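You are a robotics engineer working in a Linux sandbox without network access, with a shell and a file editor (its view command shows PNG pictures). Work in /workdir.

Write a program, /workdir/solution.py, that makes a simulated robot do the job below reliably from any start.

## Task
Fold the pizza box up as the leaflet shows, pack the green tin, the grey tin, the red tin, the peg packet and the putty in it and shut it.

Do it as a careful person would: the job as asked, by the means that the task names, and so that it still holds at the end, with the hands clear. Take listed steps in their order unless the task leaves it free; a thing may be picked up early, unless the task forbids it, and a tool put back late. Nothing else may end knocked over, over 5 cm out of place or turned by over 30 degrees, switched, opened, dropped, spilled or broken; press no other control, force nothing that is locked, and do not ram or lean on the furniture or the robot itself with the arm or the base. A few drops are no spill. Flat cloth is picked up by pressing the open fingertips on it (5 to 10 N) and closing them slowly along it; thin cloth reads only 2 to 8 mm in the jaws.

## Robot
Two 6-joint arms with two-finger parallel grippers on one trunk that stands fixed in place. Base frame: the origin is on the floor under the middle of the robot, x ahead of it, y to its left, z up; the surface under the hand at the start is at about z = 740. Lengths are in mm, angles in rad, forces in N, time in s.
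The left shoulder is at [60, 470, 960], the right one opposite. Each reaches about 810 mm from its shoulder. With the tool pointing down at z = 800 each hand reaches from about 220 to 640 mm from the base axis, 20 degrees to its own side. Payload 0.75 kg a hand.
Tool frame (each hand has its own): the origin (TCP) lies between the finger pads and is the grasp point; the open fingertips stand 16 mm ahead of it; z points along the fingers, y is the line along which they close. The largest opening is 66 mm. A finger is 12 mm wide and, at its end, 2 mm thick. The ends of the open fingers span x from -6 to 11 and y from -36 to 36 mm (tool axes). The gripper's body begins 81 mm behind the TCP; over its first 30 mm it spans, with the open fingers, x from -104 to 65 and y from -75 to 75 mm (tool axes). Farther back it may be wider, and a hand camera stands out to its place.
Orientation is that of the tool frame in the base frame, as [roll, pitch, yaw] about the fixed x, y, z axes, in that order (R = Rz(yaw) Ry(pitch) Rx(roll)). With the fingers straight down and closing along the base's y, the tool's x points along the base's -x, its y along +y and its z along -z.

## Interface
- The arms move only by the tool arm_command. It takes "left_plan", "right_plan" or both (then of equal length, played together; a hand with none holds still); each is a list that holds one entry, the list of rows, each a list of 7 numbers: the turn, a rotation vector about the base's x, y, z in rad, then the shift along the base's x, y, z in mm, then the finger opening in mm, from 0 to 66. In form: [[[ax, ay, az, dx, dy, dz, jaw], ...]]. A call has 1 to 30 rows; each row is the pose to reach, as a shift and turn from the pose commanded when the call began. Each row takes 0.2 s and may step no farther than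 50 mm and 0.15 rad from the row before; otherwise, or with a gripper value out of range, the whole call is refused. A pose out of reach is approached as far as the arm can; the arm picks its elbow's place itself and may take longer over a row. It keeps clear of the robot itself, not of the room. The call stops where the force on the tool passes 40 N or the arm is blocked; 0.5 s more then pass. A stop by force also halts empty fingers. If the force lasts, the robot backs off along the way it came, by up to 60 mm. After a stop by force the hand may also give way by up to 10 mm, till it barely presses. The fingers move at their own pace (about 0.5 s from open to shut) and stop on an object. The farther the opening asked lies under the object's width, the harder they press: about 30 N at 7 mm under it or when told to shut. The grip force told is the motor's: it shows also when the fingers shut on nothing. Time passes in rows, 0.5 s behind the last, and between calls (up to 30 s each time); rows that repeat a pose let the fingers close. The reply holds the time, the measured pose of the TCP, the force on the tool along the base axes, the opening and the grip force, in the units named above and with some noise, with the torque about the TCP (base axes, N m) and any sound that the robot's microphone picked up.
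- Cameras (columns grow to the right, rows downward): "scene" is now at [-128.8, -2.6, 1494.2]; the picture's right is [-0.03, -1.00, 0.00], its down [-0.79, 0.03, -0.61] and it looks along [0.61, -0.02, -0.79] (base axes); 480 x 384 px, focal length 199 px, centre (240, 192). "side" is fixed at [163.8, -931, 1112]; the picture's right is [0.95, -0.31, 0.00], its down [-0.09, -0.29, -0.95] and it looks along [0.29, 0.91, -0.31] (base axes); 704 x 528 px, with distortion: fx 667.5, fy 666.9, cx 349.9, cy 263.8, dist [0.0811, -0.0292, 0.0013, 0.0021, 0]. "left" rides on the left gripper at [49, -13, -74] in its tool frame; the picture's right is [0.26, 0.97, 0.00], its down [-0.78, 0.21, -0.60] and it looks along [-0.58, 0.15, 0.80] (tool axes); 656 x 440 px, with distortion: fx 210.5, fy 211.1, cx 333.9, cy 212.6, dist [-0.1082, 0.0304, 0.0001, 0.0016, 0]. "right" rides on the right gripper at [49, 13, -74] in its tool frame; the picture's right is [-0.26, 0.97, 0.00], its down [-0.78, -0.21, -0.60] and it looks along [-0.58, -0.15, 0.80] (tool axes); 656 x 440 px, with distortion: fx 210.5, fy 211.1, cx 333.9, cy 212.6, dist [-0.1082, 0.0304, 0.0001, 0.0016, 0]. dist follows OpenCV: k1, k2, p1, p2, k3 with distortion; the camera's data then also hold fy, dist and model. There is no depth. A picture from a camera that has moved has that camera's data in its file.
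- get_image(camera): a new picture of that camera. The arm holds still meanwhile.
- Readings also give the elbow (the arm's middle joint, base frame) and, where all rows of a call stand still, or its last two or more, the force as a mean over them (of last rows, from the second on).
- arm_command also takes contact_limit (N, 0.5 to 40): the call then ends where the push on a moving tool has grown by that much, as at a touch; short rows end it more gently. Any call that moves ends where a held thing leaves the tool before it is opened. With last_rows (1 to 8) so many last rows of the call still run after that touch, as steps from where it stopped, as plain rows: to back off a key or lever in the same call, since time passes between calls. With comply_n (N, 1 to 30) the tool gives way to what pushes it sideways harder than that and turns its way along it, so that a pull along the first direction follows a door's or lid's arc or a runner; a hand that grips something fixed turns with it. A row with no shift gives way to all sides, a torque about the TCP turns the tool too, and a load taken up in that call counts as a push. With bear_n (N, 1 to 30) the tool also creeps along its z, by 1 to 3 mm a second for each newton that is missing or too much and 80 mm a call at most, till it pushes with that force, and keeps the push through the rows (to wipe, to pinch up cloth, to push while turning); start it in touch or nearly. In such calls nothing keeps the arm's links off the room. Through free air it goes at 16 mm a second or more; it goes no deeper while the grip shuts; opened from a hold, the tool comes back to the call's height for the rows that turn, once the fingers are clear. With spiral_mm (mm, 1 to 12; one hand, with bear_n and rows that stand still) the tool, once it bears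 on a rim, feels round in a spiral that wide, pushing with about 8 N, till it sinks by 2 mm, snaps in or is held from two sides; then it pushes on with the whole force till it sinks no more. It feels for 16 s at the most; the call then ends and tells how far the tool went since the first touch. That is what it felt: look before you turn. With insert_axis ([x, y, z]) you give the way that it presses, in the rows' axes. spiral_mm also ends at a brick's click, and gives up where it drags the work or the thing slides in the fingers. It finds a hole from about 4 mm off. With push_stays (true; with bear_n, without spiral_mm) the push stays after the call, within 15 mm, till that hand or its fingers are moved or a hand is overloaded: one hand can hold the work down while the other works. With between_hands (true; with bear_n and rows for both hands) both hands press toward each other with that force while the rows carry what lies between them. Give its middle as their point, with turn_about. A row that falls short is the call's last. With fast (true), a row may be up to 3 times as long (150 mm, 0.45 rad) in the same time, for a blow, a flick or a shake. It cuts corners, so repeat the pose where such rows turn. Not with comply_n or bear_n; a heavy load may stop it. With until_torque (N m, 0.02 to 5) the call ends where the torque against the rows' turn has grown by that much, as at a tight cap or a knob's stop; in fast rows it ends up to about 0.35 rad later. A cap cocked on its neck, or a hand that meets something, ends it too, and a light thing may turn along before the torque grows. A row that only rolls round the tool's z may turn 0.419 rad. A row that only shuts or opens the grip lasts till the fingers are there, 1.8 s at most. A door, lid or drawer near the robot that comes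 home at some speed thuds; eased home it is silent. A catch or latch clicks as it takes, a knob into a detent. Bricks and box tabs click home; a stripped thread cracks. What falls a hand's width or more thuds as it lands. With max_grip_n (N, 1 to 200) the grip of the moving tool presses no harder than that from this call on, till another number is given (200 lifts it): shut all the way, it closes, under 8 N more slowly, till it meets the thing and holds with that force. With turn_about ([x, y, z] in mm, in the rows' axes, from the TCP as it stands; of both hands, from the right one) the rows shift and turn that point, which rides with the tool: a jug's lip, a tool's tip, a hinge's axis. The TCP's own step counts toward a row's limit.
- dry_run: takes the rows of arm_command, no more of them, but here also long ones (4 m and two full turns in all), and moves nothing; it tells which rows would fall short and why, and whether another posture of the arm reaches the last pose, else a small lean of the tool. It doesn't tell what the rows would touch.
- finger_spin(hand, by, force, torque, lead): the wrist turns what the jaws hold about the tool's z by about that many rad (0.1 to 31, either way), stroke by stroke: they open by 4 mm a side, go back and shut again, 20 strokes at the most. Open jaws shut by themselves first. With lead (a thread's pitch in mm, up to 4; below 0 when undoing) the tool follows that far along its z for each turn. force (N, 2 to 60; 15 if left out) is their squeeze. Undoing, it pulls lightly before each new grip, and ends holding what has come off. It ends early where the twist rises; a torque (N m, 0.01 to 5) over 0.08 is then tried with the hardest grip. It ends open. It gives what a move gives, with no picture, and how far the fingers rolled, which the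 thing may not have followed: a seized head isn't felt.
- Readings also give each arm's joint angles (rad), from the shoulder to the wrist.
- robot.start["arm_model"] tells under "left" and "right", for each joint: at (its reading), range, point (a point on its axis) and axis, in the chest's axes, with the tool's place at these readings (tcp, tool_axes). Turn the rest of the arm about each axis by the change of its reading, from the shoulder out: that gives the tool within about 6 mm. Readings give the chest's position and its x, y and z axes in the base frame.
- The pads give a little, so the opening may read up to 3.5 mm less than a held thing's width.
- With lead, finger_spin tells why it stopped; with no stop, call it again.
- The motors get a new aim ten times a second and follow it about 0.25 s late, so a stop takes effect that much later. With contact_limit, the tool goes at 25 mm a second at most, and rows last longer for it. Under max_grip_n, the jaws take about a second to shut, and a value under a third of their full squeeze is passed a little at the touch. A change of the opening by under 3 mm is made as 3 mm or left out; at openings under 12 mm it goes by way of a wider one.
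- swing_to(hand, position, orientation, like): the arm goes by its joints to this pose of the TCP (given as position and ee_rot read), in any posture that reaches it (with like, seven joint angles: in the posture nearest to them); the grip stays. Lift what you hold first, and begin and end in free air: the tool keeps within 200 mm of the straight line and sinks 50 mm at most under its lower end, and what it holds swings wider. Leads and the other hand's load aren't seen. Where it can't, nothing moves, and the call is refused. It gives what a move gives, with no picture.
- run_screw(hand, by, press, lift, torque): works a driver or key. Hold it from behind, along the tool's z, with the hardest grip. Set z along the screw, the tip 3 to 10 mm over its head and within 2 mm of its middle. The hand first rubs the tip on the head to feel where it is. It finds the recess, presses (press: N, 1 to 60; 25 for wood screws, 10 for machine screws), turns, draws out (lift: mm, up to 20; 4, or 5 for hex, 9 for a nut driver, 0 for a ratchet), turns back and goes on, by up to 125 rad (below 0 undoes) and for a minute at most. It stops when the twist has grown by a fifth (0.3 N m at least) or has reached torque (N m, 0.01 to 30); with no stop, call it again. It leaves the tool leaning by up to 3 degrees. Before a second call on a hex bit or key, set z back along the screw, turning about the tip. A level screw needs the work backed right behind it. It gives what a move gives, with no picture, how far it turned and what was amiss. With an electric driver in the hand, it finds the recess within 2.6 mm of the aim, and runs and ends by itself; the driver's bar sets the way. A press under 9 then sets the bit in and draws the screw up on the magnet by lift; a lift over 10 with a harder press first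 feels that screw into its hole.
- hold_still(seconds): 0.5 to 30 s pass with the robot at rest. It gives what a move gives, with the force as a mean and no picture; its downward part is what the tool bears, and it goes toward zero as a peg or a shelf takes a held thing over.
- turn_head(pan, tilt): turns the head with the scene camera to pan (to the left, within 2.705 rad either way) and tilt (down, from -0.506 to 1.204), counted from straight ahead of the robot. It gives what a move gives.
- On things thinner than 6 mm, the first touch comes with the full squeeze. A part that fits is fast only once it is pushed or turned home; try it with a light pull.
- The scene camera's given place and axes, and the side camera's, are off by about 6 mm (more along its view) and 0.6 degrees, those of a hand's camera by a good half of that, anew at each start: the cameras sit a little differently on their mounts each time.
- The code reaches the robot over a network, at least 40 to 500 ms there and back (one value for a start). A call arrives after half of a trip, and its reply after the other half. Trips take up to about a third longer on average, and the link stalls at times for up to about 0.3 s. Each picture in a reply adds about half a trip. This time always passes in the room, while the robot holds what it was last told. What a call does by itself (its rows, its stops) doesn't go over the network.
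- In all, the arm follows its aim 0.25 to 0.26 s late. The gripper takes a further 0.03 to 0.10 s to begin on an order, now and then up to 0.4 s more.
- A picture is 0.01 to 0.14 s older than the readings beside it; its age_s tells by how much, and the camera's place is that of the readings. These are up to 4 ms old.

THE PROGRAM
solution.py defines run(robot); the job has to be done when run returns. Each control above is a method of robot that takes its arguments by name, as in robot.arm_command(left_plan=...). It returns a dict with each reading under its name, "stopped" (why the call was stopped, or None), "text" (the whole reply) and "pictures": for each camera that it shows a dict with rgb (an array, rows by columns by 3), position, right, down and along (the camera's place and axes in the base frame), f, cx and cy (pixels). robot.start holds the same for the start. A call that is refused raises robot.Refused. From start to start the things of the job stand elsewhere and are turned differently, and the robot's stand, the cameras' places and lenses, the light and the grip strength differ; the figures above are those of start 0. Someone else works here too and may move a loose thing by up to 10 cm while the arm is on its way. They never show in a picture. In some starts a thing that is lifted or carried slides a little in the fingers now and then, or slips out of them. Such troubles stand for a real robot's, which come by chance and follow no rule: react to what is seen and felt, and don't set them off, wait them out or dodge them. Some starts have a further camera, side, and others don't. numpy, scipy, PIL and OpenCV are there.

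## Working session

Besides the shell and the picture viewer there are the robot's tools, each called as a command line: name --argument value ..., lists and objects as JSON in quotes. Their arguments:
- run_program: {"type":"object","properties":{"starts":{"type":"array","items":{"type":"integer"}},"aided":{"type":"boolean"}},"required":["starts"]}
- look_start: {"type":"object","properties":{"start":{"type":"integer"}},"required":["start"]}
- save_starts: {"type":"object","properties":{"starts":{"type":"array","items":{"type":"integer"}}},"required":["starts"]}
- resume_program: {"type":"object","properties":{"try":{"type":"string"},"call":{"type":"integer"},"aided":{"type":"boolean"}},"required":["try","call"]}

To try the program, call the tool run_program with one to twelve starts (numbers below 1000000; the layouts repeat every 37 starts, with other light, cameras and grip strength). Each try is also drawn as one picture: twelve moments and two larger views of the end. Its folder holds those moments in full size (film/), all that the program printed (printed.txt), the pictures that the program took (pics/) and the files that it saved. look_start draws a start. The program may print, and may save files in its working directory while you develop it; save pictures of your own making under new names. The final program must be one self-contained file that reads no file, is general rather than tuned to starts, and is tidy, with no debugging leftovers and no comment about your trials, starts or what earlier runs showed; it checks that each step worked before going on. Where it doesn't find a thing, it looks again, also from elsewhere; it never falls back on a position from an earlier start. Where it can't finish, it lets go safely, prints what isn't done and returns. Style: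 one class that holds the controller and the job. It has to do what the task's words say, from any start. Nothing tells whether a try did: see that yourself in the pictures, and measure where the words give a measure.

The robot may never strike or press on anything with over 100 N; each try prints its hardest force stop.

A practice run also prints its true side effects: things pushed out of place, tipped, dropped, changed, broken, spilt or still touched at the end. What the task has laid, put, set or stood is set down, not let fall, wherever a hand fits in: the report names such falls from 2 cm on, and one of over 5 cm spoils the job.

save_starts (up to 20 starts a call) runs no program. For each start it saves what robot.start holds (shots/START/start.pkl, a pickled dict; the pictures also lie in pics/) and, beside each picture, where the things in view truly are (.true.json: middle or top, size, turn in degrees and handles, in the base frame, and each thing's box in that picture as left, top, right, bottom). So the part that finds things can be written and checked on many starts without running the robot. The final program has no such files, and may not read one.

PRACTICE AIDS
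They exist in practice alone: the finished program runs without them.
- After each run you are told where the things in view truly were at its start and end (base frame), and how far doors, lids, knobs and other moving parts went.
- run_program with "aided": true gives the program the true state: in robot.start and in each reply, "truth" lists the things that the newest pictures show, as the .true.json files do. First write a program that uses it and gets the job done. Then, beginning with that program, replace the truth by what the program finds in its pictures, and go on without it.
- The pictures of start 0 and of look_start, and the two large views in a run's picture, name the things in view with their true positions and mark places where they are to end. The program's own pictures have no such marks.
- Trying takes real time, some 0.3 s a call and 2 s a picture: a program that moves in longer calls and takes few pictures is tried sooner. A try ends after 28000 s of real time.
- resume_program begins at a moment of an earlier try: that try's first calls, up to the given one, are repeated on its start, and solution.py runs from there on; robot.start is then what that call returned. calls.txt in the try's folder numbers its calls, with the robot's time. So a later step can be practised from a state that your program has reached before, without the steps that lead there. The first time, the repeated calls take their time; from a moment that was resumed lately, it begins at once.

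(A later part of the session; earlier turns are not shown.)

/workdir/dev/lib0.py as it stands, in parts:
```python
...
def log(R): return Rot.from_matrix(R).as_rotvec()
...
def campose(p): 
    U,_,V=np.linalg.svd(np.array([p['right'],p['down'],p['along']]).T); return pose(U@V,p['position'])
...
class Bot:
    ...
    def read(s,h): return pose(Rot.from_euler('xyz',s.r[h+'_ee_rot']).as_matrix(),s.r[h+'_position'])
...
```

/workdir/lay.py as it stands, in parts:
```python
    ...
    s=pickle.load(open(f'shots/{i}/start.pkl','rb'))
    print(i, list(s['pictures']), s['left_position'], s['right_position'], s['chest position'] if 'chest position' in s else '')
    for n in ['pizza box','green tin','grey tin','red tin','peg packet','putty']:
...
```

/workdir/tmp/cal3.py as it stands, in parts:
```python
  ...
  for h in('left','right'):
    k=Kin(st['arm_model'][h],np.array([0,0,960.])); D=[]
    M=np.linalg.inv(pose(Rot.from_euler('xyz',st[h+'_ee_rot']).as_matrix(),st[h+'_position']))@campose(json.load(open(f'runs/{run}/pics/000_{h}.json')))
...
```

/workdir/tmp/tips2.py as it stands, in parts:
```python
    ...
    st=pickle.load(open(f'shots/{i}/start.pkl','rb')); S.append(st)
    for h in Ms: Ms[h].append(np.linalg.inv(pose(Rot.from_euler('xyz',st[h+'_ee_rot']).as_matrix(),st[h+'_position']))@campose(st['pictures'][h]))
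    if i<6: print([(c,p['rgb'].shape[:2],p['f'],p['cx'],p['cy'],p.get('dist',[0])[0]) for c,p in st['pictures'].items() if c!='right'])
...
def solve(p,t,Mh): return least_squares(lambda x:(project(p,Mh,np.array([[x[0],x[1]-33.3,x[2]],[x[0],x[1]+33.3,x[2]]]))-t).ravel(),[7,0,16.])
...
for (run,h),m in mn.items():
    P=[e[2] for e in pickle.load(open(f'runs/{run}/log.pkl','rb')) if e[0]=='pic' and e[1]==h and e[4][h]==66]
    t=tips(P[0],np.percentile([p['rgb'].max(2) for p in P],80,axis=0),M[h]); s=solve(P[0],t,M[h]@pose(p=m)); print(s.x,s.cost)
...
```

```bash
mkdir -p /workdir/src; cd /workdir; cat > src/10_head.py <<'E'
"""Fold a pizza box from its flat blank, pack five things into it and shut it."""

from types import SimpleNamespace

import cv2
import numpy as np
from scipy.ndimage import map_coordinates
from scipy.spatial.transform import Rotation

# ---------------------------------------------------------------- the robot
HANDS = {"left": 1, "right": -1}
JOINTS = [0, 1, 3, 4, 5, 6]
TABLE_Z = 740.0
STAND_X, STAND_Z = 179.0, 833.0
TIP = np.array([3.0, 0.0, 16.0])
TIP_CORNERS = np.array([[5.3, -33.3, -0.3], [5.3, 33.3, -0.3]])
OPEN = 66.0
DOWN = np.diag([-1.0, 1.0, -1.0])
ROW_TIME = 0.2

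# Joint lag in rad: sag per unit of gravity load, and friction without and with that load.
LINK_WEIGHTS = np.array([0.8, 0.35, 1.0])
SAG = np.array([0.0, 24.8, 26.3, 74.0, 49.0, 0.0]) / 1000
FRICTION = np.array([4.9, 1.2, 6.0, 2.2, 2.0, 5.0]) / 1000
LOAD_FRICTION = np.array([0.0, 14.5, 3.7, 9.0, 9.0, 0.0]) / 1000

# Spread of what is calibrated: joint zeros, shift and tilt of an arm's foot, camera mount.
ARM_SPREAD = np.array([.015, .012, .012, .045, .045, .045, 8, 8, 5, .003, .003,
                       2.5, 2.5, 3, .004, .004, .004])
CAMERA_SPREAD = np.array([5, 5, 8, .008, .008, .008])

# ---------------------------------------------------------------- the box
# Box frame: origin on the table under the middle of the floor, u across the blank away from
# the robot, v toward the front wall, w up.
CARD = 2.8
SIDE_U, WALL_V, EAR_V, WALL_H = 91.5, 96.6, 93.2, 53.0
TOP_V, INNER_V, INNER_END_V = 149.6, 156.3, 206.3
WING_U, WING_END_U, FLAP_V, FLAP_END_V = 86.9, 131.5, 332.6, 378.0


def mirrored(half):
    return half + [(-u, v) for u, v in reversed(half)]


def make_panels():
    """Each panel's parent, a point and the direction of its crease, and its flat outline."""
    table = {
        "floor": (None, (0, 0), (1, 0), mirrored([(SIDE_U, WALL_V), (SIDE_U, -WALL_V)])),
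        "front": ("floor", (0, WALL_V), (1, 0), mirrored([(92.5, TOP_V), (92.5, WALL_V)])),
        "top": ("front", (0, TOP_V), (1, 0), mirrored([(88.7, INNER_V), (88.7, TOP_V)])),
        "inner": ("top", (0, INNER_V), (1, 0), mirrored(
            [(33, INNER_END_V), (34, 209.2), (67, 209.2), (68, INNER_END_V), (86, INNER_END_V),
             (88.5, INNER_V)])),
        "back": ("floor", (0, -WALL_V), (-1, 0), mirrored([(90, -WALL_V), (90, -TOP_V)])),
        "lid": ("back", (0, -TOP_V), (-1, 0), mirrored([(WING_U, -TOP_V), (WING_U, -FLAP_V)])),
        "flap": ("lid", (0, -FLAP_V), (-1, 0), mirrored([(82.3, -FLAP_V), (70.2, -FLAP_END_V)])),
    }
    for name, s in (("far", 1), ("near", -1)):
        side = [(SIDE_U, EAR_V), (144.4, EAR_V), (144.4, -EAR_V), (SIDE_U, -EAR_V)]
        front_ear = [(94, EAR_V), (94, 152), (132.4, 152), (142.3, 133.5), (142.3, EAR_V)]
        back_ear = [(142.3, -EAR_V), (142.3, -134), (132.6, -153.4), (94, -153.4), (94, -EAR_V)]
        wing = [(WING_U, -157.7), (98.4, -160.9), (107.7, -168.2), (116.8, -179.5),
                (124.1, -191.5), (WING_END_U, -207.7), (WING_END_U, -309.8), (WING_U, -327.6)]
        for part, parent, point, axis, outline in (
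                ("side", "floor", (SIDE_U, 0), (0, -s), side),
                ("front ear", name + " side", (118, EAR_V), (1, 0), front_ear),
                ("back ear", name + " side", (118, -EAR_V), (-1, 0), back_ear),
                ("wing", "lid", (WING_U, -241), (0, -s), wing)):
            table[f"{name} {part}"] = (parent, (s * point[0], point[1]), axis,
                                       [(s * u, v) for u, v in outline[::s]])
    return {name: SimpleNamespace(parent=parent, point=np.array([*point, CARD / 2]),
                                  axis=np.array([*axis, 0.0]), outline=np.array(outline, float))
            for name, (parent, point, axis, outline) in table.items()}


PANELS = make_panels()


# ---------------------------------------------------------------- geometry
def unit(vector):
    vector = np.asarray(vector, float)
    return vector / (np.linalg.norm(vector, axis=-1, keepdims=True) + 1e-12)


def turn(vector):
    return cv2.Rodrigues(np.asarray(vector, float))[0]


def turn_vector(rotation):
    return Rotation.from_matrix(rotation).as_rotvec()


def turn_deg(axis, degrees):
    return turn(unit(axis) * np.radians(degrees))


def pose(rotation=None, position=(0, 0, 0)):
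    result = np.eye(4)
    if rotation is not None:
        result[:3, :3] = rotation
    result[:3, 3] = position
    return result


def inverse(frame):
    return pose(frame[:3, :3].T, -frame[:3, :3].T @ frame[:3, 3])


def apply(frame, points):
    return np.asarray(points, float) @ frame[:3, :3].T + frame[:3, 3]


def about(rotation, point):
    return pose(rotation, point - rotation @ point)


def shifted(frame, shift):
    return pose(frame[:3, :3], frame[:3, 3] + shift)


def tool(position, yaw=0.0, lean_u=0.0, lean_v=0.0):
    """Fingertip pose: rolled by yaw, its wrist leaning toward +u and then toward +v (degrees)."""
    rotation = turn_deg((0, 1, 0), lean_u) @ turn_deg((-1, 0, 0), lean_v)
    return pose(rotation @ turn_deg((0, 0, 1), yaw) @ DOWN, position)


def on_table(place):
    return pose(turn((0, 0, place[2])), (place[0], place[1], TABLE_Z))


def panel_frames(angles):
    """For each panel the map from flat-blank coordinates to the box frame."""
    frames = {None: np.eye(4)}
    for name, panel in PANELS.items():
        fold = about(turn_deg(panel.axis, angles.get(name, 0.0)), panel.point)
        frames[name] = frames[panel.parent] @ fold
    del frames[None]
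    return frames


def within(outline, points):
    """Which of the 2D points lie inside the polygon."""
    x, y = points[..., 0, None], points[..., 1, None]
    a, b = outline, np.roll(outline, -1, axis=0)
    cross = a[:, 0] + (y - a[:, 1]) * (b[:, 0] - a[:, 0]) / (b[:, 1] - a[:, 1] + 1e-9)
    return (((a[:, 1] > y) != (b[:, 1] > y)) & (x < cross)).sum(-1) % 2 == 1


def on_blank(points):
    return np.any([within(panel.outline, points) for panel in PANELS.values()], axis=0)


def rim(outline, step=3.0):
    """Points along a clockwise outline, with their outward normals."""
    points, normals = [], []
    for a, b in zip(outline, np.roll(outline, -1, axis=0)):
        length, along = np.linalg.norm(b - a), unit(b - a)
        for t in np.linspace(2, length - 2, int(length / step)) if length > 6 else ():
            points.append([*(a + along * t), CARD / 2])
            normals.append([-along[1], along[0], 0])
    return np.array(points), np.array(normals)


def blank_rim():
    parts = [rim(panel.outline) for panel in PANELS.values()]
    points, normals = (np.vstack(part) for part in zip(*parts))
    free = ~on_blank(points + 5 * normals) & ~on_blank(points + normals)
    return points[free], normals[free]


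BLANK_RIM = blank_rim()


# ---------------------------------------------------------------- pictures
def camera_mount(hand):
    """The hand camera's nominal pose in the fingertip frame."""
    s = HANDS[hand]
    along = unit([-0.577, 0.1528 * s, 0.802])
    right = unit([0.256 * s, 0.9667, 0.0])
    return pose(np.c_[right, np.cross(along, right), along], [48.7, -12.87 * s, -74.9] - TIP)


def project(view, camera, points):
    """Pixels of the points, and whether they lie in the picture."""
    local = (points - camera[:3, 3]) @ camera[:3, :3]
    ahead = local[..., 2] > 0.36 * np.linalg.norm(local, axis=-1)
    depth = np.where(ahead, local[..., 2], 1e6)
    x, y = local[..., 0] / depth, local[..., 1] / depth
    k1, k2, p1, p2, k3 = view.dist
    r2 = x * x + y * y
    gain = 1 + r2 * (k1 + r2 * (k2 + r2 * k3))
    column = (x * gain + 2 * p1 * x * y + p2 * (r2 + 2 * x * x)) * view.lens[0, 0] + view.lens[0, 2]
    row = (y * gain + p1 * (r2 + 2 * y * y) + 2 * p2 * x * y) * view.lens[1, 1] + view.lens[1, 2]
    height, width = view.light.shape
    seen = ahead & (column > 3) & (column < width - 4) & (row > 3) & (row < height - 4)
    return np.stack([column, row], axis=-1), seen


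def sight_lines(view, camera, pixels):
    pixels = np.asarray(pixels, float).reshape(-1, 1, 2)
    flat = cv2.undistortPointsIter(pixels, view.lens, view.dist, None, None, (3, 40, 1e-5))
    return np.c_[flat.reshape(-1, 2), np.ones(len(flat))] @ camera[:3, :3].T


def sample(image, pixels):
    return map_coordinates(image, [pixels[..., 1], pixels[..., 0]], order=1, mode="nearest")


def image_normals(view, camera, points, normals, tangents):
    """Pixels of points on an edge, the edge's outward normals there, and which are in view."""
    pixels, seen = project(view, camera, points)
    along = project(view, camera, points + tangents)[0] - pixels
    across = unit(np.stack([along[:, 1], -along[:, 0]], axis=1))
    outward = project(view, camera, points + normals)[0] - pixels
    return pixels, across * np.sign((outward * across).sum(1))[:, None], seen


def strongest_step(strength, offsets, reach):
    """For each row of edge strengths, the sub-pixel offset of its best peak and the peak."""
    rows = np.arange(len(strength))
    best = 3 + np.argmax(strength[:, 3:-3] * np.exp(-0.5 * (offsets[3:-3] / reach) ** 2), axis=1)
    near = best[:, None] + np.arange(-3, 4)
    peak = strength[rows, best]
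    weight = np.maximum(strength[rows[:, None], near] - 0.4 * peak[:, None], 0) + 1e-9
    return (weight * offsets[near]).sum(1) / weight.sum(1), peak


E
cat > src/20_ctrl.py <<'E'
class PizzaBoxJob:
    """The controller of both arms, their perception, and the job itself."""

    def __init__(self, robot):
        self.robot = robot
        self.reply = robot.start
        self.arms = {hand: self.make_arm(hand) for hand in HANDS}
        self.errors = {name: np.zeros(len(ARM_SPREAD if name in HANDS else CAMERA_SPREAD))
                       for name in robot.start["pictures"]}
        self.place = np.zeros(3)
        self.angles = {name: 0.0 for name in PANELS}
        self.sounds = []
        for hand in HANDS:
            self.resync(hand)

    # ------------------------------------------------------------ kinematics
    def make_arm(self, hand):
        model = self.reply["arm_model"][hand]
        points = np.array(model["point"])[JOINTS] + np.round(self.reply["chest position"])
        upper = points[2] - points[1]
        forward = np.cross(model["axis"][1], (0, 0, 1))
        return SimpleNamespace(
            shoulder=points[1], upper=np.linalg.norm(upper),
            kink=np.arctan2(upper @ forward, upper[2]) - model["at"][1],
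            fore=np.linalg.norm(points[4] - points[2]),
            hand=TIP + (0, 0, np.linalg.norm(np.subtract(model["tcp"], model["point"][5]))),
            limits=np.array(model["range"])[JOINTS], sense=-HANDS[hand], jaw=OPEN,
            joints=None, command=None, drift=np.zeros(6), trim=np.zeros(6))

    def chain(self, hand, joints):
        """Fingertip pose, joint places and joint axes of the nominal arm."""
        arm, q = self.arms[hand], joints
        waist = turn((0, 0, arm.sense * q[0]))
        fore = waist @ turn((0, q[1] + q[2] - np.pi / 2, 0)) @ turn((arm.sense * q[3], 0, 0))
        end = fore @ turn((0, q[4], 0)) @ turn((arm.sense * q[5], 0, 0)) @ turn((0, np.pi / 2, 0))
        lift = q[1] + arm.kink
        elbow = arm.shoulder + waist @ (np.sin(lift), 0, np.cos(lift)) * arm.upper
        wrist = elbow + fore[:, 0] * arm.fore
        places = np.array([arm.shoulder, arm.shoulder, elbow, wrist, wrist, wrist])
        axes = np.array([arm.sense * waist[:, 2], waist[:, 1], waist[:, 1],
                         arm.sense * fore[:, 0], fore[:, 1], arm.sense * end[:, 2]])
        return pose(end, wrist + end @ arm.hand), places, axes

    def nominal_joints(self, hand, target):
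        """Joint angles of the nominal arm for a fingertip pose, elbow up and wrist down."""
        arm = self.arms[hand]
        x, y, z = target[:3, 3] - target[:3, :3] @ arm.hand - arm.shoulder
        span = min(np.linalg.norm([x, y, z]), arm.upper + arm.fore - 0.01)
        a, b = arm.upper, arm.fore
        lift = np.arctan2(np.hypot(x, y), z) - np.arccos((a * a + span ** 2 - b * b) / (2 * a * span))
        bend = np.pi - np.arccos((a * a + b * b - span ** 2) / (2 * a * b))
        heading = np.arctan2(y, x)
        fore = turn((0, 0, heading)) @ turn((0, lift + bend - np.pi / 2, 0))
        rest = fore.T @ target[:3, :3] @ turn((0, -np.pi / 2, 0))
        return np.array([arm.sense * heading, lift - arm.kink, bend + arm.kink,
                         arm.sense * np.arctan2(rest[1, 0], -rest[2, 0]),
                         np.arccos(np.clip(rest[0, 0], -1, 1)),
                         arm.sense * np.arctan2(rest[0, 1], rest[0, 2])])

    def foot_error(self, hand):
        error = self.errors[hand]
        return shifted(about(turn((*error[9:11], 0)), self.arms[hand].shoulder), error[6:9])

    def tip_at(self, hand, joints):
        """Where the fingertips truly are at these joint readings."""
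        return self.foot_error(hand) @ self.chain(hand, joints + self.errors[hand][:6])[0]

    def joints_for(self, hand, target):
        nominal = self.nominal_joints(hand, inverse(self.foot_error(hand)) @ target)
        return nominal - self.errors[hand][:6]

    def slack(self, hand, target):
        """How far (rad) the pose keeps the joints from their limits and singular postures."""
        joints, limits = self.joints_for(hand, target), self.arms[hand].limits
        return min(*(joints - limits[:, 0] - 0.08), *(limits[:, 1] - 0.08 - joints),
                   joints[2] - 0.62, joints[4] - 0.25)

    def read_joints(self, hand):
        rotation = Rotation.from_euler("xyz", self.reply[hand + "_ee_rot"]).as_matrix()
        return self.nominal_joints(
            hand, pose(rotation, self.reply[hand + "_position"] + rotation @ TIP))

    def tip(self, hand):
        """Where the fingertips have got to."""
        return self.tip_at(hand, self.read_joints(hand))

    def aim(self, hand):
        """Where the fingertips were last sent."""
        return self.tip_at(hand, self.arms[hand].joints)

    def command_for(self, hand, joints, drift):
        """The TCP command that lands the soft arm on these joints when they move as in drift."""
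        frame, places, axes = self.chain(hand, joints)
        masses = np.array([places[2], places[4], places[4] + 100 * frame[:3, 2]])
        levers = np.cross(masses[None] - places[:, None], (0, 0, -0.001))
        moments = np.einsum("jmk,jk->jm", levers, axes)
        moments[3:, 0] = 0
        load = moments @ LINK_WEIGHTS
        sent = joints - SAG * load + drift * (FRICTION + LOAD_FRICTION * np.abs(load))
        return self.chain(hand, sent + self.arms[hand].trim)[0] @ pose(None, -TIP)

    # ------------------------------------------------------------ motion
    def resync(self, hand):
        """Take the command from the readings, where it isn't known."""
        arm = self.arms[hand]
        arm.joints, arm.drift, arm.trim = self.read_joints(hand), np.zeros(6), np.zeros(6)
        arm.command = self.command_for(hand, arm.joints, arm.drift)

    def swing(self, hand, target):
        """Go to a pose in free air by an absolute command, so that the command is known."""
        arm = self.arms[hand]
        joints = self.joints_for(hand, target)
        drift = np.clip((joints - arm.joints) / 0.02, -1, 1)
        command = self.command_for(hand, joints, drift)
        self.reply = self.robot.swing_to(
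            hand=hand, position=command[:3, 3].tolist(),
            orientation=Rotation.from_matrix(command[:3, :3]).as_euler("xyz").tolist(),
            like=np.insert(joints, 2, 0.0).tolist())
        arm.joints, arm.drift, arm.command = joints, drift, command

    def between(self, hand, start, end):
        """A function for the poses from start to end; the wrist rolls the way that it can."""
        normal = np.cross(start[:3, 2], end[:3, 2])
        lean = unit(normal) * np.arctan2(np.linalg.norm(normal), start[:3, 2] @ end[:3, 2])
        roll = turn_vector((turn(lean) @ start[:3, :3]).T @ end[:3, :3])[2]
        wrist = self.joints_for(hand, end)[5] - self.joints_for(hand, start)[5]
        roll += 2 * np.pi * round((self.arms[hand].sense * wrist - roll) / (2 * np.pi))
        shift = end[:3, 3] - start[:3, 3]

        def at(t):
            return pose(turn(lean * t) @ start[:3, :3] @ turn((0, 0, roll * t)),
                        start[:3, 3] + shift * t)
        return at, np.linalg.norm(shift), np.hypot(np.linalg.norm(lean), roll)

    def move(self, paths, speed=150.0, jaws=None, **options):
        """Lead the fingertips through poses (base frame); two hands keep step pose by pose."""
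        for hand, jaw in (jaws or {}).items():
            self.arms[hand].jaw = float(jaw)
        paths = {hand: [self.aim(hand)] + list(np.reshape(path, (-1, 4, 4)))
                 for hand, path in paths.items()}
        rows = {hand: [] for hand in paths}
        for k in range(1, max(map(len, paths.values()))):
            legs = {hand: self.between(hand, path[min(k - 1, len(path) - 1)],
                                       path[min(k, len(path) - 1)]) for hand, path in paths.items()}
            spin = min(0.12, speed / 500)
            count = int(np.ceil(max(max(length / (speed * ROW_TIME), angle / spin, 0.01)
                                    for _, length, angle in legs.values()) - 0.001))
            for hand, (at, _, _) in legs.items():
                rows[hand] += [at(i / count) for i in range(1, count + 1)]
        return self.play(rows, **options)

    def play(self, rows, **options):
        """Send the poses row by row; tell whether they all ran."""
        total = max(map(len, rows.values()))
        for first in range(0, total, 30):
            plans = {}
            for hand, poses in rows.items():
                arm, plan = self.arms[hand], []
                origin = arm.command
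                for target in poses[first:first + 30]:
                    if self.slack(hand, target) < -0.2:
                        raise RuntimeError(f"a pose is out of the {hand} arm's reach")
                    joints = self.joints_for(hand, target)
                    arm.drift = np.clip(arm.drift + (joints - arm.joints) / 0.0005, -1, 1)
                    arm.trim = arm.trim * np.exp(-np.abs(joints - arm.joints).max() / 0.1)
                    arm.joints, arm.command = joints, self.command_for(hand, joints, arm.drift)
                    plan.append([*turn_vector(arm.command[:3, :3] @ origin[:3, :3].T).tolist(),
                                 *(arm.command[:3, 3] - origin[:3, 3]).tolist(), arm.jaw])
                plans[hand + "_plan"] = [plan]
            self.reply = self.robot.arm_command(**plans, **options)
            if self.reply["stopped"]:
                for hand in rows:
                    self.resync(hand)
                return False
        return True

    def grip(self, hand, jaw, **options):
        """Set the finger opening with the arm at rest; return the opening reached."""
        self.arms[hand].jaw = float(jaw)
        self.play({hand: [self.aim(hand)] * 2}, **options)
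        return self.reply[hand + "_finger_gap"]

    def reachable(self, hand, target, margin=0.1):
        """The pose, leant toward the shoulder by as much as the arm needs to reach it."""
        axis = np.cross((0, 0, 1), self.arms[hand].shoulder - target[:3, 3])
        for degrees in range(0, 60, 3):
            leant = pose(turn_deg(axis, degrees) @ target[:3, :3], target[:3, 3])
            if self.joints_for(hand, leant)[2] > 0.62 + margin:
                break
        return leant

E
cat > src/30_vision.py <<'E'
    # ------------------------------------------------------------ seeing
    def make_view(self, name, picture):
        colour = cv2.GaussianBlur(np.asarray(picture["rgb"], np.float32), (0, 0), 0.7)
        total = colour.sum(2)
        tan = (colour[..., 0] - colour[..., 2]) / (total + 20)
        dark = ((total < 0.5 * np.percentile(total, 90)) & (tan < 0.1)).astype(np.uint8)
        dark = cv2.dilate(cv2.morphologyEx(dark, cv2.MORPH_OPEN, np.ones((7, 7))), np.ones((7, 7)))
        left, _, right = np.linalg.svd(np.c_[picture["right"], picture["down"], picture["along"]])
        told = pose(left @ right, picture["position"])
        joints = None
        if name in HANDS:
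            joints = self.nominal_joints(name, told @ inverse(camera_mount(name)))
        return SimpleNamespace(
            name=name, colour=colour, light=total / 3, tan=tan, dark=dark.astype(np.float32),
            told=told, joints=joints, dist=np.array(picture.get("dist", np.zeros(5)), float),
            lens=np.array([[picture["f"], 0, picture["cx"]],
                           [0, picture.get("fy", picture["f"]), picture["cy"]], [0, 0, 1]], float))

    def look(self, name):
        return self.make_view(name, self.robot.get_image(camera=name)["pictures"][name])

    def camera(self, view):
        """The calibrated pose of the camera when it took this view."""
        error = self.errors[view.name]
        mount = pose(turn(error[-3:]), error[-6:-3])
        if view.name in HANDS:
            return self.tip_at(view.name, view.joints) @ camera_mount(view.name) @ mount
        return view.told @ mount

    def box(self):
        return on_table(self.place)

    def find_blank(self, views):
        """Match the blank's shape against a plan view of card colour; tell how well it fits."""
        cell = 5.0
        x, y = np.meshgrid(np.arange(-150, 900, cell), np.arange(-750, 750, cell), indexing="ij")
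        grid = np.stack([x, y, np.full_like(x, TABLE_Z + CARD)], axis=-1)
        votes, weights = np.zeros_like(x), np.zeros_like(x)
        for view in views:
            pixels, seen = project(view, self.camera(view), grid)
            seen &= (sample(view.dark, pixels) < 0.5) & (x > STAND_X - 40)
            tan = sample(view.tan, pixels)
            table = seen & (x < 620) & (np.abs(y + 100) < 300)
            if table.sum() > 500:
                white, card = np.percentile(tan[table], [15, 85])
                weight = seen * (0.3 if view.name in HANDS else 1.0)
                votes += weight * np.clip((tan - white) / max(card - white, 0.08) * 4 - 2.6, -1, 1)
                weights += weight
        plan = (votes / np.maximum(weights, 0.5)).astype(np.float32)
        span = np.arange(-84, 85) * cell
        local = np.stack(np.meshgrid(span, span, indexing="ij"), axis=-1)
        inside = on_blank(local).astype(np.float32)
        shape = 2.5 * inside - 1.5 * cv2.dilate(inside, np.ones((13, 13)))
        best = -np.inf
        for degrees in range(-60, 61, 2):
            spin = cv2.getRotationMatrix2D((84, 84), degrees, 1)
            score = cv2.matchTemplate(plan, cv2.warpAffine(shape, spin, shape.shape), cv2.TM_CCORR)
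            if score.max() > best:
                best = score.max()
                i, j = np.unravel_index(score.argmax(), score.shape)
                self.place = np.array([x[i + 84, 0], y[0, j + 84], np.radians(degrees)])
        return best / inside.sum()

    def blank_edges(self, view, reach):
        """Points of the flat blank's rim (box frame), where the view shows them, and normals."""
        camera = inverse(self.box()) @ self.camera(view)
        points, normals = BLANK_RIM[0].copy(), BLANK_RIM[1]
        points[:, 2] = np.where(((camera[:3, 3] - points) * normals).sum(1) > 0, 0.0, CARD)
        pixels, across, seen = image_normals(view, camera, points, normals,
                                             np.cross(normals, (0, 0, 1)))
        points, pixels, across = points[seen], pixels[seen], across[seen]
        offsets = np.arange(-reach - 3, reach + 3.01, 0.5)
        line = pixels[:, None] + across[:, None] * offsets[:, None]
        tan = sample(view.tan, line)
        strength = (tan[:, :-4] - tan[:, 4:]) * (sample(view.dark, line)[:, 2:-2] < 0.5)
        offset, peak = strongest_step(strength, offsets[2:-2], reach)
        good = peak > 0.035
        return points[good], (pixels + across * offset[:, None])[good], across[good]

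    def fingertip_pixels(self, views):
        """The corners of the two open fingertips, which stay dark in all views of a hand."""
        bright = np.percentile([view.colour.max(2) for view in views], 75, axis=0)
        expected = project(views[0], camera_mount(views[0].name), TIP_CORNERS)[0]
        corners = []
        for (column, row), side in zip((expected - 25).astype(int), (-1, 1)):
            patch = cv2.resize(bright[row:row + 50, column:column + 50], None, fx=4, fy=4,
                               interpolation=cv2.INTER_CUBIC)
            dark = patch < np.percentile(patch, [3, 70]).mean()
            _, labels, stats, _ = cv2.connectedComponentsWithStats(dark.astype(np.uint8))
            ys, xs = np.nonzero(labels == 1 + stats[1:, cv2.CC_STAT_AREA].argmax())
            k = np.argmin(ys + 0.5 * side * xs)
            corners.append([column + (xs[k] - 1.5) / 4, row + (ys[k] - 2.5) / 4])
        return np.array(corners)

    def calibrate(self, views):
        """Fit the arms' and cameras' errors and the blank's place to the blank's rim in all
        views; return for each camera the number of rim points that fit and their share."""
        names = list(self.errors)
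        spread = np.concatenate([ARM_SPREAD if n in HANDS else CAMERA_SPREAD for n in names]
                                + [[200, 200, 1]])
        values = np.concatenate([self.errors[n] for n in names] + [self.place])
        ends = np.cumsum([len(self.errors[n]) for n in names])
        *parts, self.place = np.split(values, ends)
        self.errors = dict(zip(names, parts))
        *slots, place_slots = np.split(np.arange(len(values)), ends)
        slots = dict(zip(names, slots))
        prior = np.r_[np.zeros(ends[-1]), self.place]
        own = {hand: [view for view in views if view.name == hand] for hand in HANDS}
        corners = {hand: self.fingertip_pixels(own[hand]) for hand in HANDS}

        def rim_misfit(view, points, pixels, across):
            shown = project(view, inverse(self.box()) @ self.camera(view), points)[0]
            return ((shown - pixels) * across).sum(1)

        def tip_misfit(view):
            mount = inverse(self.tip_at(view.name, view.joints)) @ self.camera(view)
            return (project(view, mount, TIP_CORNERS)[0] - corners[view.name]).ravel()

        for reach in (30, 20, 12, 7, 4, 3, 3):
            terms = [(rim_misfit, (view, *self.blank_edges(
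                view, max(3, reach / 4) if view.name == "scene" else reach)), 1.0, reach / 4)
                for view in views]
            terms += [(tip_misfit, (own[hand][0],), 10.0, reach) for hand in HANDS]
            for _ in range(3):
                normal = np.diag(reach / 3 / spread ** 2)
                slope = normal @ (values - prior)
                for misfit, args, weight, scale in terms:
                    free = np.r_[slots[args[0].name], place_slots]
                    residual, columns = misfit(*args), []
                    for k in free:
                        values[k] += spread[k] * 1e-4
                        columns.append((misfit(*args) - residual) / (spread[k] * 1e-4))
                        values[k] -= spread[k] * 1e-4
                    jacobian = np.array(columns)
                    weighted = jacobian * weight / (1 + (residual / scale) ** 2) ** 1.5
                    normal[np.ix_(free, free)] += weighted @ jacobian.T
                    slope[free] += weighted @ residual
                values -= np.linalg.solve(normal, slope)
        fits = {name: np.concatenate([np.abs(misfit(*args)) < 1 for misfit, args, _, _ in terms
                                      if args[0].name == name]) for name in HANDS}
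        return {name: (int(fit.sum()), float(fit.mean())) for name, fit in fits.items()}

    def survey(self):
        """Find the blank, look at it from several postures and calibrate both arms on it."""
        views = [self.make_view(*item) for item in self.robot.start["pictures"].items()]
        self.find_blank(views)
        for hand in HANDS:
            self.swing(hand, shifted(self.tip(hand), (0, 0, -30)))
        stations = (  # v of each hand, then u, height, yaw and leans, mirrored for the right hand
            (110, -230, -10, 190, 0, -12, 10), (190, -120, 40, 130, -80, 0, 25),
            (50, -290, 70, 140, -150, 12, 30), (150, -200, 90, 90, -60, -25, 35),
            (30, -300, 0, 100, 40, -20, 25), (180, -130, -20, 120, -30, 18, 15))
        for v_left, v_right, u, height, yaw, lean_u, lean_v in stations:
            goals = {}
            for (hand, s), v in zip(HANDS.items(), (v_left, v_right)):
                position = apply(self.box(), (u, v, height))
                position[0] = max(position[0], STAND_X + 100)
                goals[hand] = self.reachable(hand, tool(position, s * yaw, lean_u, s * lean_v))
            self.move({hand: [goal, goal] for hand, goal in goals.items()})
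            views += [self.look(hand) for hand in HANDS]
        self.find_blank(views)
        return self.calibrate(views), views

E
cat > src/90_main.py <<'E'

def run(robot):
    PizzaBoxJob(robot).run()
E
cat > dev/devkit.py <<'E'
"""dev harness: builds the program from src/, adds logging + checkpoints."""
import glob, pickle, os, time, json, sys, traceback
SRC=''.join(open(f).read() for f in sorted(glob.glob('/workdir/src/*.py')))
_p=f'/tmp/built_{os.getpid()}.py'; open(_p,'w').write(SRC)
exec(compile(SRC,_p,'exec'))
np.set_printoptions(suppress=True,linewidth=200,precision=1)
TN={'front wall':'front','wall top':'top','inner wall':'inner','back wall':'back','lid':'lid','lid flap':'flap'}
for a,b in(('left','far'),('right','near')):
    TN.update({a+' side':b+' side',a+' front ear':b+' front ear',a+' back ear':b+' back ear',a+' lid wing':b+' wing'})
SH={n:''.join(w[0] for w in n.split()).upper() if ' ' in n else n for n in PANELS}
def tangles(truth): return {TN[t['name'][10:]]:t['now'] for t in truth or [] if t['name'][10:] in TN and 'now' in t}
def tstr(truth):
    b=[t for t in truth or [] if t['name']=='pizza box']
    s='box %s yaw %.0f tilt %s '%(b[0]['centre'],(b[0]['yaw'])%360-180,b[0]['tilt']) if b else ''
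    return s+' '.join('%s=%.0f'%(SH[n],a) for n,a in sorted(tangles(truth).items()) if abs(a)>=1)
class Spy:
    def __init__(s,robot,n=0): s._r=robot; s.Refused=robot.Refused; s.start=robot.start; s.n=n; s.log=[]; s.truth=robot.start.get('truth'); s.job=None
    def __getattr__(s,name):
        def f(**kw):
            s.n+=1; r=getattr(s._r,name)(**kw); s.truth=r.get('truth')
            s.log.append((s.n,name,kw,{k:v for k,v in r.items() if k!='pictures'},s.job.state() if s.job and name=='get_image' else None))
            if r.get('stopped'): print('  !! call',s.n,'stopped:',r['stopped'])
            for k in r:
                if not k.startswith(('left','right','chest','head')) and k not in('stopped','text','time','truth','pictures','taken'): print('  ** call',s.n,k,r[k])
            return r
        return f
class Dev(PizzaBoxJob):
    def __init__(s,robot):
        s.t0=time.time()
        if robot.start['time']>0.01:
            path=open('/workdir/dev/resume.txt').read().strip(); d=pickle.load(open(path,'rb'))
            s.robot=Spy(robot,d.pop('_n')); s.__dict__.update(d); s.reply=robot.start if 'left_position' in robot.start else d['reply']; s.resumed=True
        else: super().__init__(Spy(robot)); s.resumed=False
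        s.robot.job=s
    def state(s): return pickle.dumps(dict({k:v for k,v in s.__dict__.items() if k not in('robot','t0','reply')},_n=s.robot.n,reply={k:v for k,v in s.reply.items() if k!='pictures'}))
    def check(s,name):
        s.reply=s.robot.hold_still(seconds=.5); open(f'ck_{name}.pkl','wb').write(s.state()); print('CHECKPOINT',name,'call',s.robot.n,'t',s.reply['time'],'real',round(time.time()-s.t0))
    def err(s,h): return s.box()[:3,:3].T@(s.tip(h)[:3,3]-s.aim(h)[:3,3])
    def say(s,tag,*hands,pics=()):
        for c in pics: s.look(c)
        print(f'[{s.robot.n}] {tag}',*[f"{h[0].upper()} {apply(inverse(s.box()),s.tip(h)[:3,3])} e{s.err(h)} g{s.reply[h+'_finger_gap']}" for h in hands],'|',tstr(s.robot.truth))
    def bm(s,speed=150,jaws=None,**paths): return s.move({h:s.box()@np.array(p) for h,p in paths.items()},speed,jaws)
def harness(robot,fn):
    j=Dev(robot); so=sys.stdout; sys.stdout=open('out.txt','w',buffering=1)
    open('built.py','w').write(SRC)
    try: fn(j)
    except Exception: traceback.print_exc(file=sys.stdout)
    finally: pickle.dump(j.robot.log,open('log.pkl','wb')); print('real',round(time.time()-j.t0)); sys.stdout=so
def loadpic(path):
    p=json.load(open(path[:-4]+'.json')); p['rgb']=cv2.imread(path)[:,:,::-1].copy(); return p
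E
cat > solution.py <<'E'
import sys; sys.path.insert(0,'/workdir/dev')
from devkit import *
def exp(j):
    fit,views=j.survey(); print(fit,j.place[:2],np.degrees(j.place[2]),tstr(j.robot.start['truth']))
    for n,e in j.errors.items(): print(n,e/(ARM_SPREAD if n in HANDS else CAMERA_SPREAD))
    j.check('cal')
    for k,(u,yaw,lu,lv) in enumerate([(0,0,0,10),(60,-90,0,30),(20,-150,10,20)]):
        P=lambda w:dict(left=tool((u,150,w),yaw,lu,lv),right=tool((u,-200,w),-yaw,lu,-lv))
        j.bm(jaws=dict(left=0,right=0),**P(40)); j.say('above','left','right')
        for w in (12,0,-10,-30)[:4 if k==0 else 3]:
            j.bm(40,**P(w)); j.say('w%d'%w,'left','right'); 
            if k==0: print(j.reply['left_wrist_force'],j.reply['right_wrist_force'])
        j.bm(60,**P(40)); j.say('up','left','right')
def run(robot): harness(robot,exp)
E
```

```text
(no output)
```

run_program --starts '[2]' --aided true

```text
start 2: the program ran to its end; ended at 58 s after 37 calls; force stops 3, the hardest at 51 N; side effects: none; picture: runs/005_start2/film.png
truly, at the start (base frame, mm): pizza box middle [361.0, -26.0, 741.0], turned -178.0 degrees; green tin middle [562.0, 15.0, 752.0], turned 104.0 degrees; pizza box inside top [361.0, -28.0, 743.0], turned -178.0 degrees; grey tin middle [579.0, 99.0, 752.0], turned 154.0 degrees; red tin middle [635.0, 72.0, 752.0], turned 96.0 degrees; peg packet middle [601.0, -87.0, 749.0], turned 168.0 degrees; putty middle [592.0, -183.0, 750.0], turned 64.0 degrees; pizza box inner wall middle [354.0, 156.0, 741.0], turned to -0.0 degrees (shut 90.0, open 0.0); pizza box wall top middle [355.0, 127.0, 741.0], turned to -0.0 degrees (shut 90.0, open 0.0); pizza box front wall middle [356.0, 97.0, 741.0],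 turned to -0.0 degrees (shut 90.0, open 0.0); pizza box right front ear middle [238.0, 92.0, 741.0], turned to -0.0 degrees (shut 90.0, open 0.0); pizza box back wall middle [366.0, -149.0, 741.0], turned to -0.0 degrees (shut 90.0, open 0.0); pizza box right back ear middle [248.0, -153.0, 741.0], turned to 0.0 degrees (shut 90.0, open 0.0); pizza box left front ear middle [474.0, 101.0, 741.0], turned to -0.0 degrees (shut 90.0, open 0.0); pizza box right side middle [243.0, -31.0, 741.0], turned to 0.0 degrees (shut 90.0, open 0.0); pizza box lid middle [371.0, -267.0, 741.0], turned to 0.0 degrees (shut 90.0, open 0.0)
truly, at the end (base frame, mm): pizza box middle [370.0, -28.0, 742.0], turned -178.0 degrees; green tin middle [562.0, 15.0, 752.0], turned 104.0 degrees; pizza box inside top [370.0, -29.0, 743.0], turned -178.0 degrees; grey tin middle [579.0, 99.0, 752.0], turned 154.0 degrees; red tin middle [635.0, 72.0, 752.0], turned 96.0 degrees; peg packet middle [601.0, -87.0, 749.0], turned 168.0 degrees; putty middle [592.0, -183.0, 750.0], turned 64.0 degrees; pizza box wall top middle [364.0, 125.0, 742.0], turned to -0.2 degrees (shut 90.0, open 0.0); pizza box inner wall middle [362.0, 155.0, 742.0], turned to 1.0 degrees (shut 90.0, open 0.0); pizza box front wall middle [365.0, 95.0, 742.0], turned to -0.0 degrees (shut 90.0, open 0.0); pizza box lid middle [379.0, -269.0, 741.0], turned to 0.0 degrees (shut 90.0, open 0.0); pizza box back wall middle [374.0, -151.0, 742.0], turned to -0.0 degrees (shut 90.0, open 0.0); pizza box left lid wing middle [487.0, -268.0, 742.0], turned to 0.3 degrees (shut 90.0, open 0.0); pizza box left front ear middle [483.0, 99.0, 742.0], turned to 0.0 degrees (shut 90.0, open 0.0); pizza box right lid wing middle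 [271.0, -277.0, 742.0], turned to 0.3 degrees (shut 90.0, open 0.0); pizza box left back ear middle [492.0, -146.0, 742.0], turned to 0.0 degrees (shut 90.0, open 0.0)
truly, parts that move: pizza box inner wall turns from 90 (shut) to 0 (open) degrees: -0 at the start, -0 to 1.2 on the way, 1 at the end; pizza box wall top turns from 90 (shut) to 0 (open) degrees: -0 at the start, -0.9 to 1.4 on the way, -0.2 at the end; pizza box front wall turns from 90 (shut) to 0 (open) degrees: -0 at the start, -0.2 to -0 on the way, -0 at the end; pizza box right front ear turns from 90 (shut) to 0 (open) degrees: -0 at the start, -0 to -0 on the way, 0 at the end; pizza box back wall turns from 90 (shut) to 0 (open) degrees: -0 at the start, -0.1 to -0 on the way, -0 at the end; pizza box right back ear turns from 90 (shut) to 0 (open) degrees: 0 at the start, 0 to 0 on the way, 0 at the end; pizza box left front ear turns from 90 (shut) to 0 (open) degrees: -0 at the start, -0 to -0 on the way, 0 at the end; pizza box right side turns from 90 (shut) to 0 (open) degrees: 0 at the start, 0 to 0 on the way, 0 at the end
```

```bash
cd /workdir; cat $(ls -d runs/* | tail -1)/out.txt
```

```text
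{'left': (1987, 0.9626937984496124), 'right': (2078, 0.9536484625975218)} [366.5 -26.7] 2.1392987096115346 box [361.0, -26.0, 741.0] yaw 2 tilt 0 
scene [-0.1  0.  -0.7  1.5 -0.4  0.4]
right [ 1.1  0.9 -0.6 -1.5  0.1 -1.5  0.3  0.4  0.1 -0.3 -0.6  0.1 -1.   0.6 -0.7 -0.6  0.5]
left [ 1.2  0.   0.3 -0.8 -1.3 -1.1 -0.3 -0.1  0.1 -1.   1.  -0.7  1.   0.1  0.4 -0.2  0. ]
side [ 0.4  0.7  0.2 -0.1  0.4  0.5]
CHECKPOINT cal call 21 t 30.1 real 42
[22] above L [ -1.2 150.3  39.4] e[-1.2  0.3 -0.6] g0.0 R [  -0.9 -201.2   38.5] e[-0.9 -1.2 -1.5] g0.0 | box [361.0, -26.0, 741.0] yaw 2 tilt 0 
[23] w12 L [ -0.7 149.9  13.3] e[-0.7 -0.1  1.3] g0.0 R [  -0.4 -201.7   12.4] e[-0.4 -1.7  0.4] g0.0 | box [361.0, -26.0, 741.0] yaw 2 tilt 0 
[0.3, 0.1, 2.5] [0.8, -0.2, 2.4]
[24] w0 L [ -1.  150.1   2.7] e[-1.   0.1  2.7] g0.0 R [  -1.4 -202.     2.7] e[-1.4 -2.   2.7] g0.0 | box [361.0, -26.0, 741.0] yaw 2 tilt 0 
[-1.2, 2.1, 9.9] [-5.4, -4.5, 11.9]
  !! call 25 stopped: stopped in row 2 (right hand): the force on the tool passed its limit at 40 N (the readings are from after the stop); the commanded pose is now the measured one
  ** call 25 stops so far 1, the hardest at 40 N
  ** call 25 stopped in row 2 (right hand) the force on the tool passed its limit at 40 N (the readings are from after the stop); the commanded pose is now the measured one
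[25] w-10 L [ -0.6 149.2   2.8] e[0. 0. 0.] g0.0 R [   1.1 -200.9    3.6] e[0. 0. 0.] g0.0 | box [362.0, -27.0, 742.0] yaw 2 tilt 0 
[0.9, -0.6, 3.4] [0.8, 1.0, 0.1]
  !! call 26 stopped: stopped in row 5 (right hand): the force on the tool passed its limit at 51 N (the readings are from after the stop); the commanded pose is now the measured one
  ** call 26 stops so far 2, the hardest at 51 N
  ** call 26 stopped in row 5 (right hand) the force on the tool passed its limit at 51 N (the readings are from after the stop); the commanded pose is now the measured one
[26] w-30 L [  1.  148.1   2.8] e[0. 0. 0.] g0.0 R [   2.  -200.7    2.9] e[0. 0. 0.] g0.0 | box [363.0, -27.0, 742.0] yaw 2 tilt 0 top=1
[0.1, 0.4, 3.0] [-2.0, -2.0, 5.6]
  ** call 27 stops so far 2, the hardest at 51 N
[27] up L [ -0.1 150.9  38.9] e[-0.1  0.9 -1.1] g0.0 R [  -1.  -199.9   37.8] e[-1.   0.1 -2.2] g0.0 | box [363.0, -27.0, 742.0] yaw 2 tilt 0 top=1
  ** call 28 stops so far 2, the hardest at 51 N
[28] above L [ 59.3 149.5  37.6] e[-0.7 -0.5 -2.4] g0.0 R [  59.8 -200.7   37.9] e[-0.2 -0.7 -2.1] g0.0 | box [363.0, -27.0, 742.0] yaw 2 tilt 0 top=1
  ** call 29 stops so far 2, the hardest at 51 N
[29] w12 L [ 59.6 151.3  10.6] e[-0.4  1.3 -1.4] g0.0 R [  61.4 -200.4   10.2] e[ 1.4 -0.4 -1.8] g0.0 | box [363.0, -27.0, 742.0] yaw 2 tilt 0 top=1
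  ** call 30 stops so far 2, the hardest at 51 N
[30] w0 L [ 61.6 150.9   5.4] e[1.6 0.9 5.4] g0.0 R [  62.  -200.5    4.9] e[ 2.  -0.5  4.9] g0.0 | box [365.0, -27.0, 742.0] yaw 2 tilt 0 
  ** call 31 stops so far 2, the hardest at 51 N
[31] w-10 L [ 65.7 150.8   4.9] e[ 5.7  0.8 14.9] g0.0 R [  66.2 -201.1    4.7] e[ 6.2 -1.1 14.7] g0.0 | box [369.0, -27.0, 742.0] yaw 2 tilt 0 inner=1
  ** call 32 stops so far 2, the hardest at 51 N
[32] up L [ 61.4 153.9  37.4] e[ 1.4  3.9 -2.6] g0.0 R [  61.9 -202.    38.6] e[ 1.9 -2.  -1.4] g0.0 | box [368.0, -27.0, 742.0] yaw 2 tilt 0 inner=1
  ** call 33 stops so far 2, the hardest at 51 N
[33] above L [ 20.5 149.8  37.4] e[ 0.5 -0.2 -2.6] g0.0 R [  19.  -200.1   37.4] e[-1.  -0.1 -2.6] g0.0 | box [368.0, -27.0, 742.0] yaw 2 tilt 0 inner=1
  ** call 34 stops so far 2, the hardest at 51 N
[34] w12 L [ 18.2 152.1   8.2] e[-1.8  2.1 -3.8] g0.0 R [  16.8 -199.5    9.1] e[-3.2  0.5 -2.9] g0.0 | box [368.0, -27.0, 742.0] yaw 2 tilt 0 inner=1
  ** call 35 stops so far 2, the hardest at 51 N
[35] w0 L [ 20.5 149.8   4.2] e[ 0.5 -0.2  4.2] g0.0 R [  18.  -199.5    4.4] e[-2.   0.5  4.4] g0.8 | box [368.0, -27.0, 742.0] yaw 2 tilt 0 inner=1
  !! call 36 stopped: stopped in row 2 (right hand): the force on the tool passed its limit at 40 N (the readings are from after the stop); the commanded pose is now the measured one
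  ** call 36 stops so far 3, the hardest at 51 N
  ** call 36 stopped in row 2 (right hand) the force on the tool passed its limit at 40 N (the readings are from after the stop); the commanded pose is now the measured one
[36] w-10 L [ 21.5 148.9   4.7] e[0. 0. 0.] g0.0 R [  21.8 -198.     5.6] e[0. 0. 0.] g0.0 | box [370.0, -28.0, 742.0] yaw 2 tilt 0 inner=1
  ** call 37 stops so far 3, the hardest at 51 N
[37] up L [ 18.9 150.5  40. ] e[-1.1  0.5  0. ] g0.0 R [  17.9 -201.3   37.1] e[-2.1 -1.3 -2.9] g0.0 | box [370.0, -28.0, 742.0] yaw 2 tilt 0 inner=1
real 73
```

```bash
cd /workdir; python3 - <<'E'
s=open('dev/devkit.py').read()
s=s.replace("k.startswith(('left','right','chest','head'))","k.startswith(('left','right','chest','head','stop'))")
open('dev/devkit.py','w').write(s)
s=open('src/20_ctrl.py').read()
s=s.replace('''    def grip(self''','''    def settle(self, *hands, tolerance=0.8):
        """In free air, trim the commands until the fingertips are where they were sent."""
        for _ in range(3):
            off = [hand for hand in hands
                   if np.linalg.norm((self.tip(hand) - self.aim(hand))[:3, 3]) > tolerance]
            if not off:
                return
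            for hand in off:
                arm = self.arms[hand]
                error = arm.joints - self.read_joints(hand)
                arm.trim = np.clip(arm.trim + error, -0.02, 0.02)
                arm.drift = np.where(np.abs(error) > 0.0007, np.sign(error), arm.drift)
            self.play({hand: [self.aim(hand)] for hand in off})

    def grip(self''')
open('src/20_ctrl.py','w').write(s)
E
cat > dev/sheet.py <<'E'
"""sheet.py run cam [first last] [cols] : contact sheet of a run's pictures, cropped round the box"""
import sys,glob,cv2,numpy as np,os
sys.path.insert(0,'/workdir/dev')
from lib0 import project,campose,loadpic
import pickle
run=sys.argv[1]; run=sorted(glob.glob('/workdir/runs/*'))[-1] if run=='-' else sorted(glob.glob(f'/workdir/runs/{run}*'))[0]
cams=sys.argv[2].split(','); sel=sys.argv[3] if len(sys.argv)>3 else '1-9999'; cols=int(sys.argv[4]) if len(sys.argv)>4 else 4
vr=[float(x) for x in sys.argv[5].split(',')] if len(sys.argv)>5 else [-160,215,170]
def want(n): return any(int(r.split('-')[0])<=n<=int(r.split('-')[-1]) for r in sel.split(','))
L=pickle.load(open(run+'/log.pkl','rb')); pics=[e for e in L if e[1]=='get_image']
fs=[f for f in sorted(glob.glob(run+'/pics/*.png'),key=lambda f:int(os.path.basename(f).split('_')[0]))][-len(pics):]
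ims=[];W=int(os.environ.get('W',1500))//cols
for f,e in zip(fs,pics):
    c=e[2]['camera']
    if c not in cams or not want(e[0]): continue
    p=loadpic(f); im=p['rgb']
    if c in('side','scene'):
        x,y,a=pickle.loads(e[4])['place']; P=np.array([[x+u*np.cos(a)-v*np.sin(a),y+u*np.sin(a)+v*np.cos(a),740+w] for u in(-150,150) for v in vr[:2] for w in(0,vr[2])])
        uv=project(p,campose(p),P); lo=uv.min(0); hi=uv.max(0); c0=(lo+hi)/2; w=max(hi[0]-lo[0],(hi[1]-lo[1])*4/3)
        k=W/w; im=cv2.warpAffine(im,np.array([[k,0,W/2-k*c0[0]],[0,k,W*3/8-k*c0[1]]]),(W,W*3//4),flags=cv2.INTER_CUBIC)
    else: im=cv2.resize(im[:,35:621],(W,W*3//4),interpolation=cv2.INTER_AREA)
    im=np.ascontiguousarray((255*(im/255.)**.75).astype(np.uint8)); cv2.putText(im,f'{e[0]} {c}',(4,16),0,.55,(255,0,0),2); ims.append(im)
while len(ims)%cols: ims.append(ims[0]*0)
cv2.imwrite('/workdir/tmp/a.png',np.vstack([np.hstack(ims[i:i+cols]) for i in range(0,len(ims),cols)])[:,:,::-1])
E
cat > o <<'E'
#!/bin/bash
n=${1:-$(ls /workdir/runs | tail -1 | cut -d_ -f1)}
for d in /workdir/runs/${n}*; do echo "== $d"; cat $d/out.txt; done
E
chmod +x o
echo /workdir/runs/005_start2/ck_cal.pkl > dev/resume.txt
cat > solution.py <<'E'
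import sys; sys.path.insert(0,'/workdir/dev')
from devkit import *
def finger(T,x,y): return T@pose(None,(-x,-y,0))
def exp(j):
    H=lambda w:finger(tool((0,-70,w),90,0,-25),5.3,0)
    F=lambda r,a,dw=0,lu=8:finger(tool((SIDE_U+r*np.cos(np.radians(a)),75,r*np.sin(np.radians(a))+dw),-90,lu,28),5.3,33.3)
    j.bm(jaws=dict(right=0),right=H(60),left=F(60,0,60))
    j.bm(60,right=H(9),left=F(60,0,7)); j.say('above','left','right'); j.settle('left','right'); j.say('settled','left','right')
    j.bm(30,right=H(-1),left=F(60,0,-.5)); j.say('down','left','right',pics=['side']); print(j.reply['left_wrist_force'],j.reply['right_wrist_force'])
    j.bm(20,left=F(50.5,0,-.3)); j.say('in','left','right',pics=['left']); print(j.reply['left_wrist_force'],j.reply['right_wrist_force'])
    for a0,a1 in((0,10),(10,25),(25,45)):
        j.bm(25,left=[F(50.5,a) for a in range(a0+5,a1+1,5)]); j.say('up%d'%a1,'left'); print(j.reply['left_wrist_force'],j.reply['right_wrist_force'])
    j.say('',pics=['side'])
    j.bm(40,left=F(70,30)); j.say('rel','left',pics=['side'])
    j.bm(40,left=[F(70,3),F(45,4)]); j.say('under','left')
    for top in(45,75,105,135):
        j.bm(50,left=[F(36,a) for a in range(15,top+1,15)]); j.say('push%d'%top,'left',pics=['side'])
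        j.bm(50,left=[F(36,a) for a in range(top,14,-15)]+[F(60,10)]); j.say('rel','left')
        j.robot.hold_still(seconds=5); j.say('5s')
    j.robot.hold_still(seconds=20); j.say('20s',pics=['side'])
def run(robot): harness(robot,exp)
E
```

```text
(no output)
```

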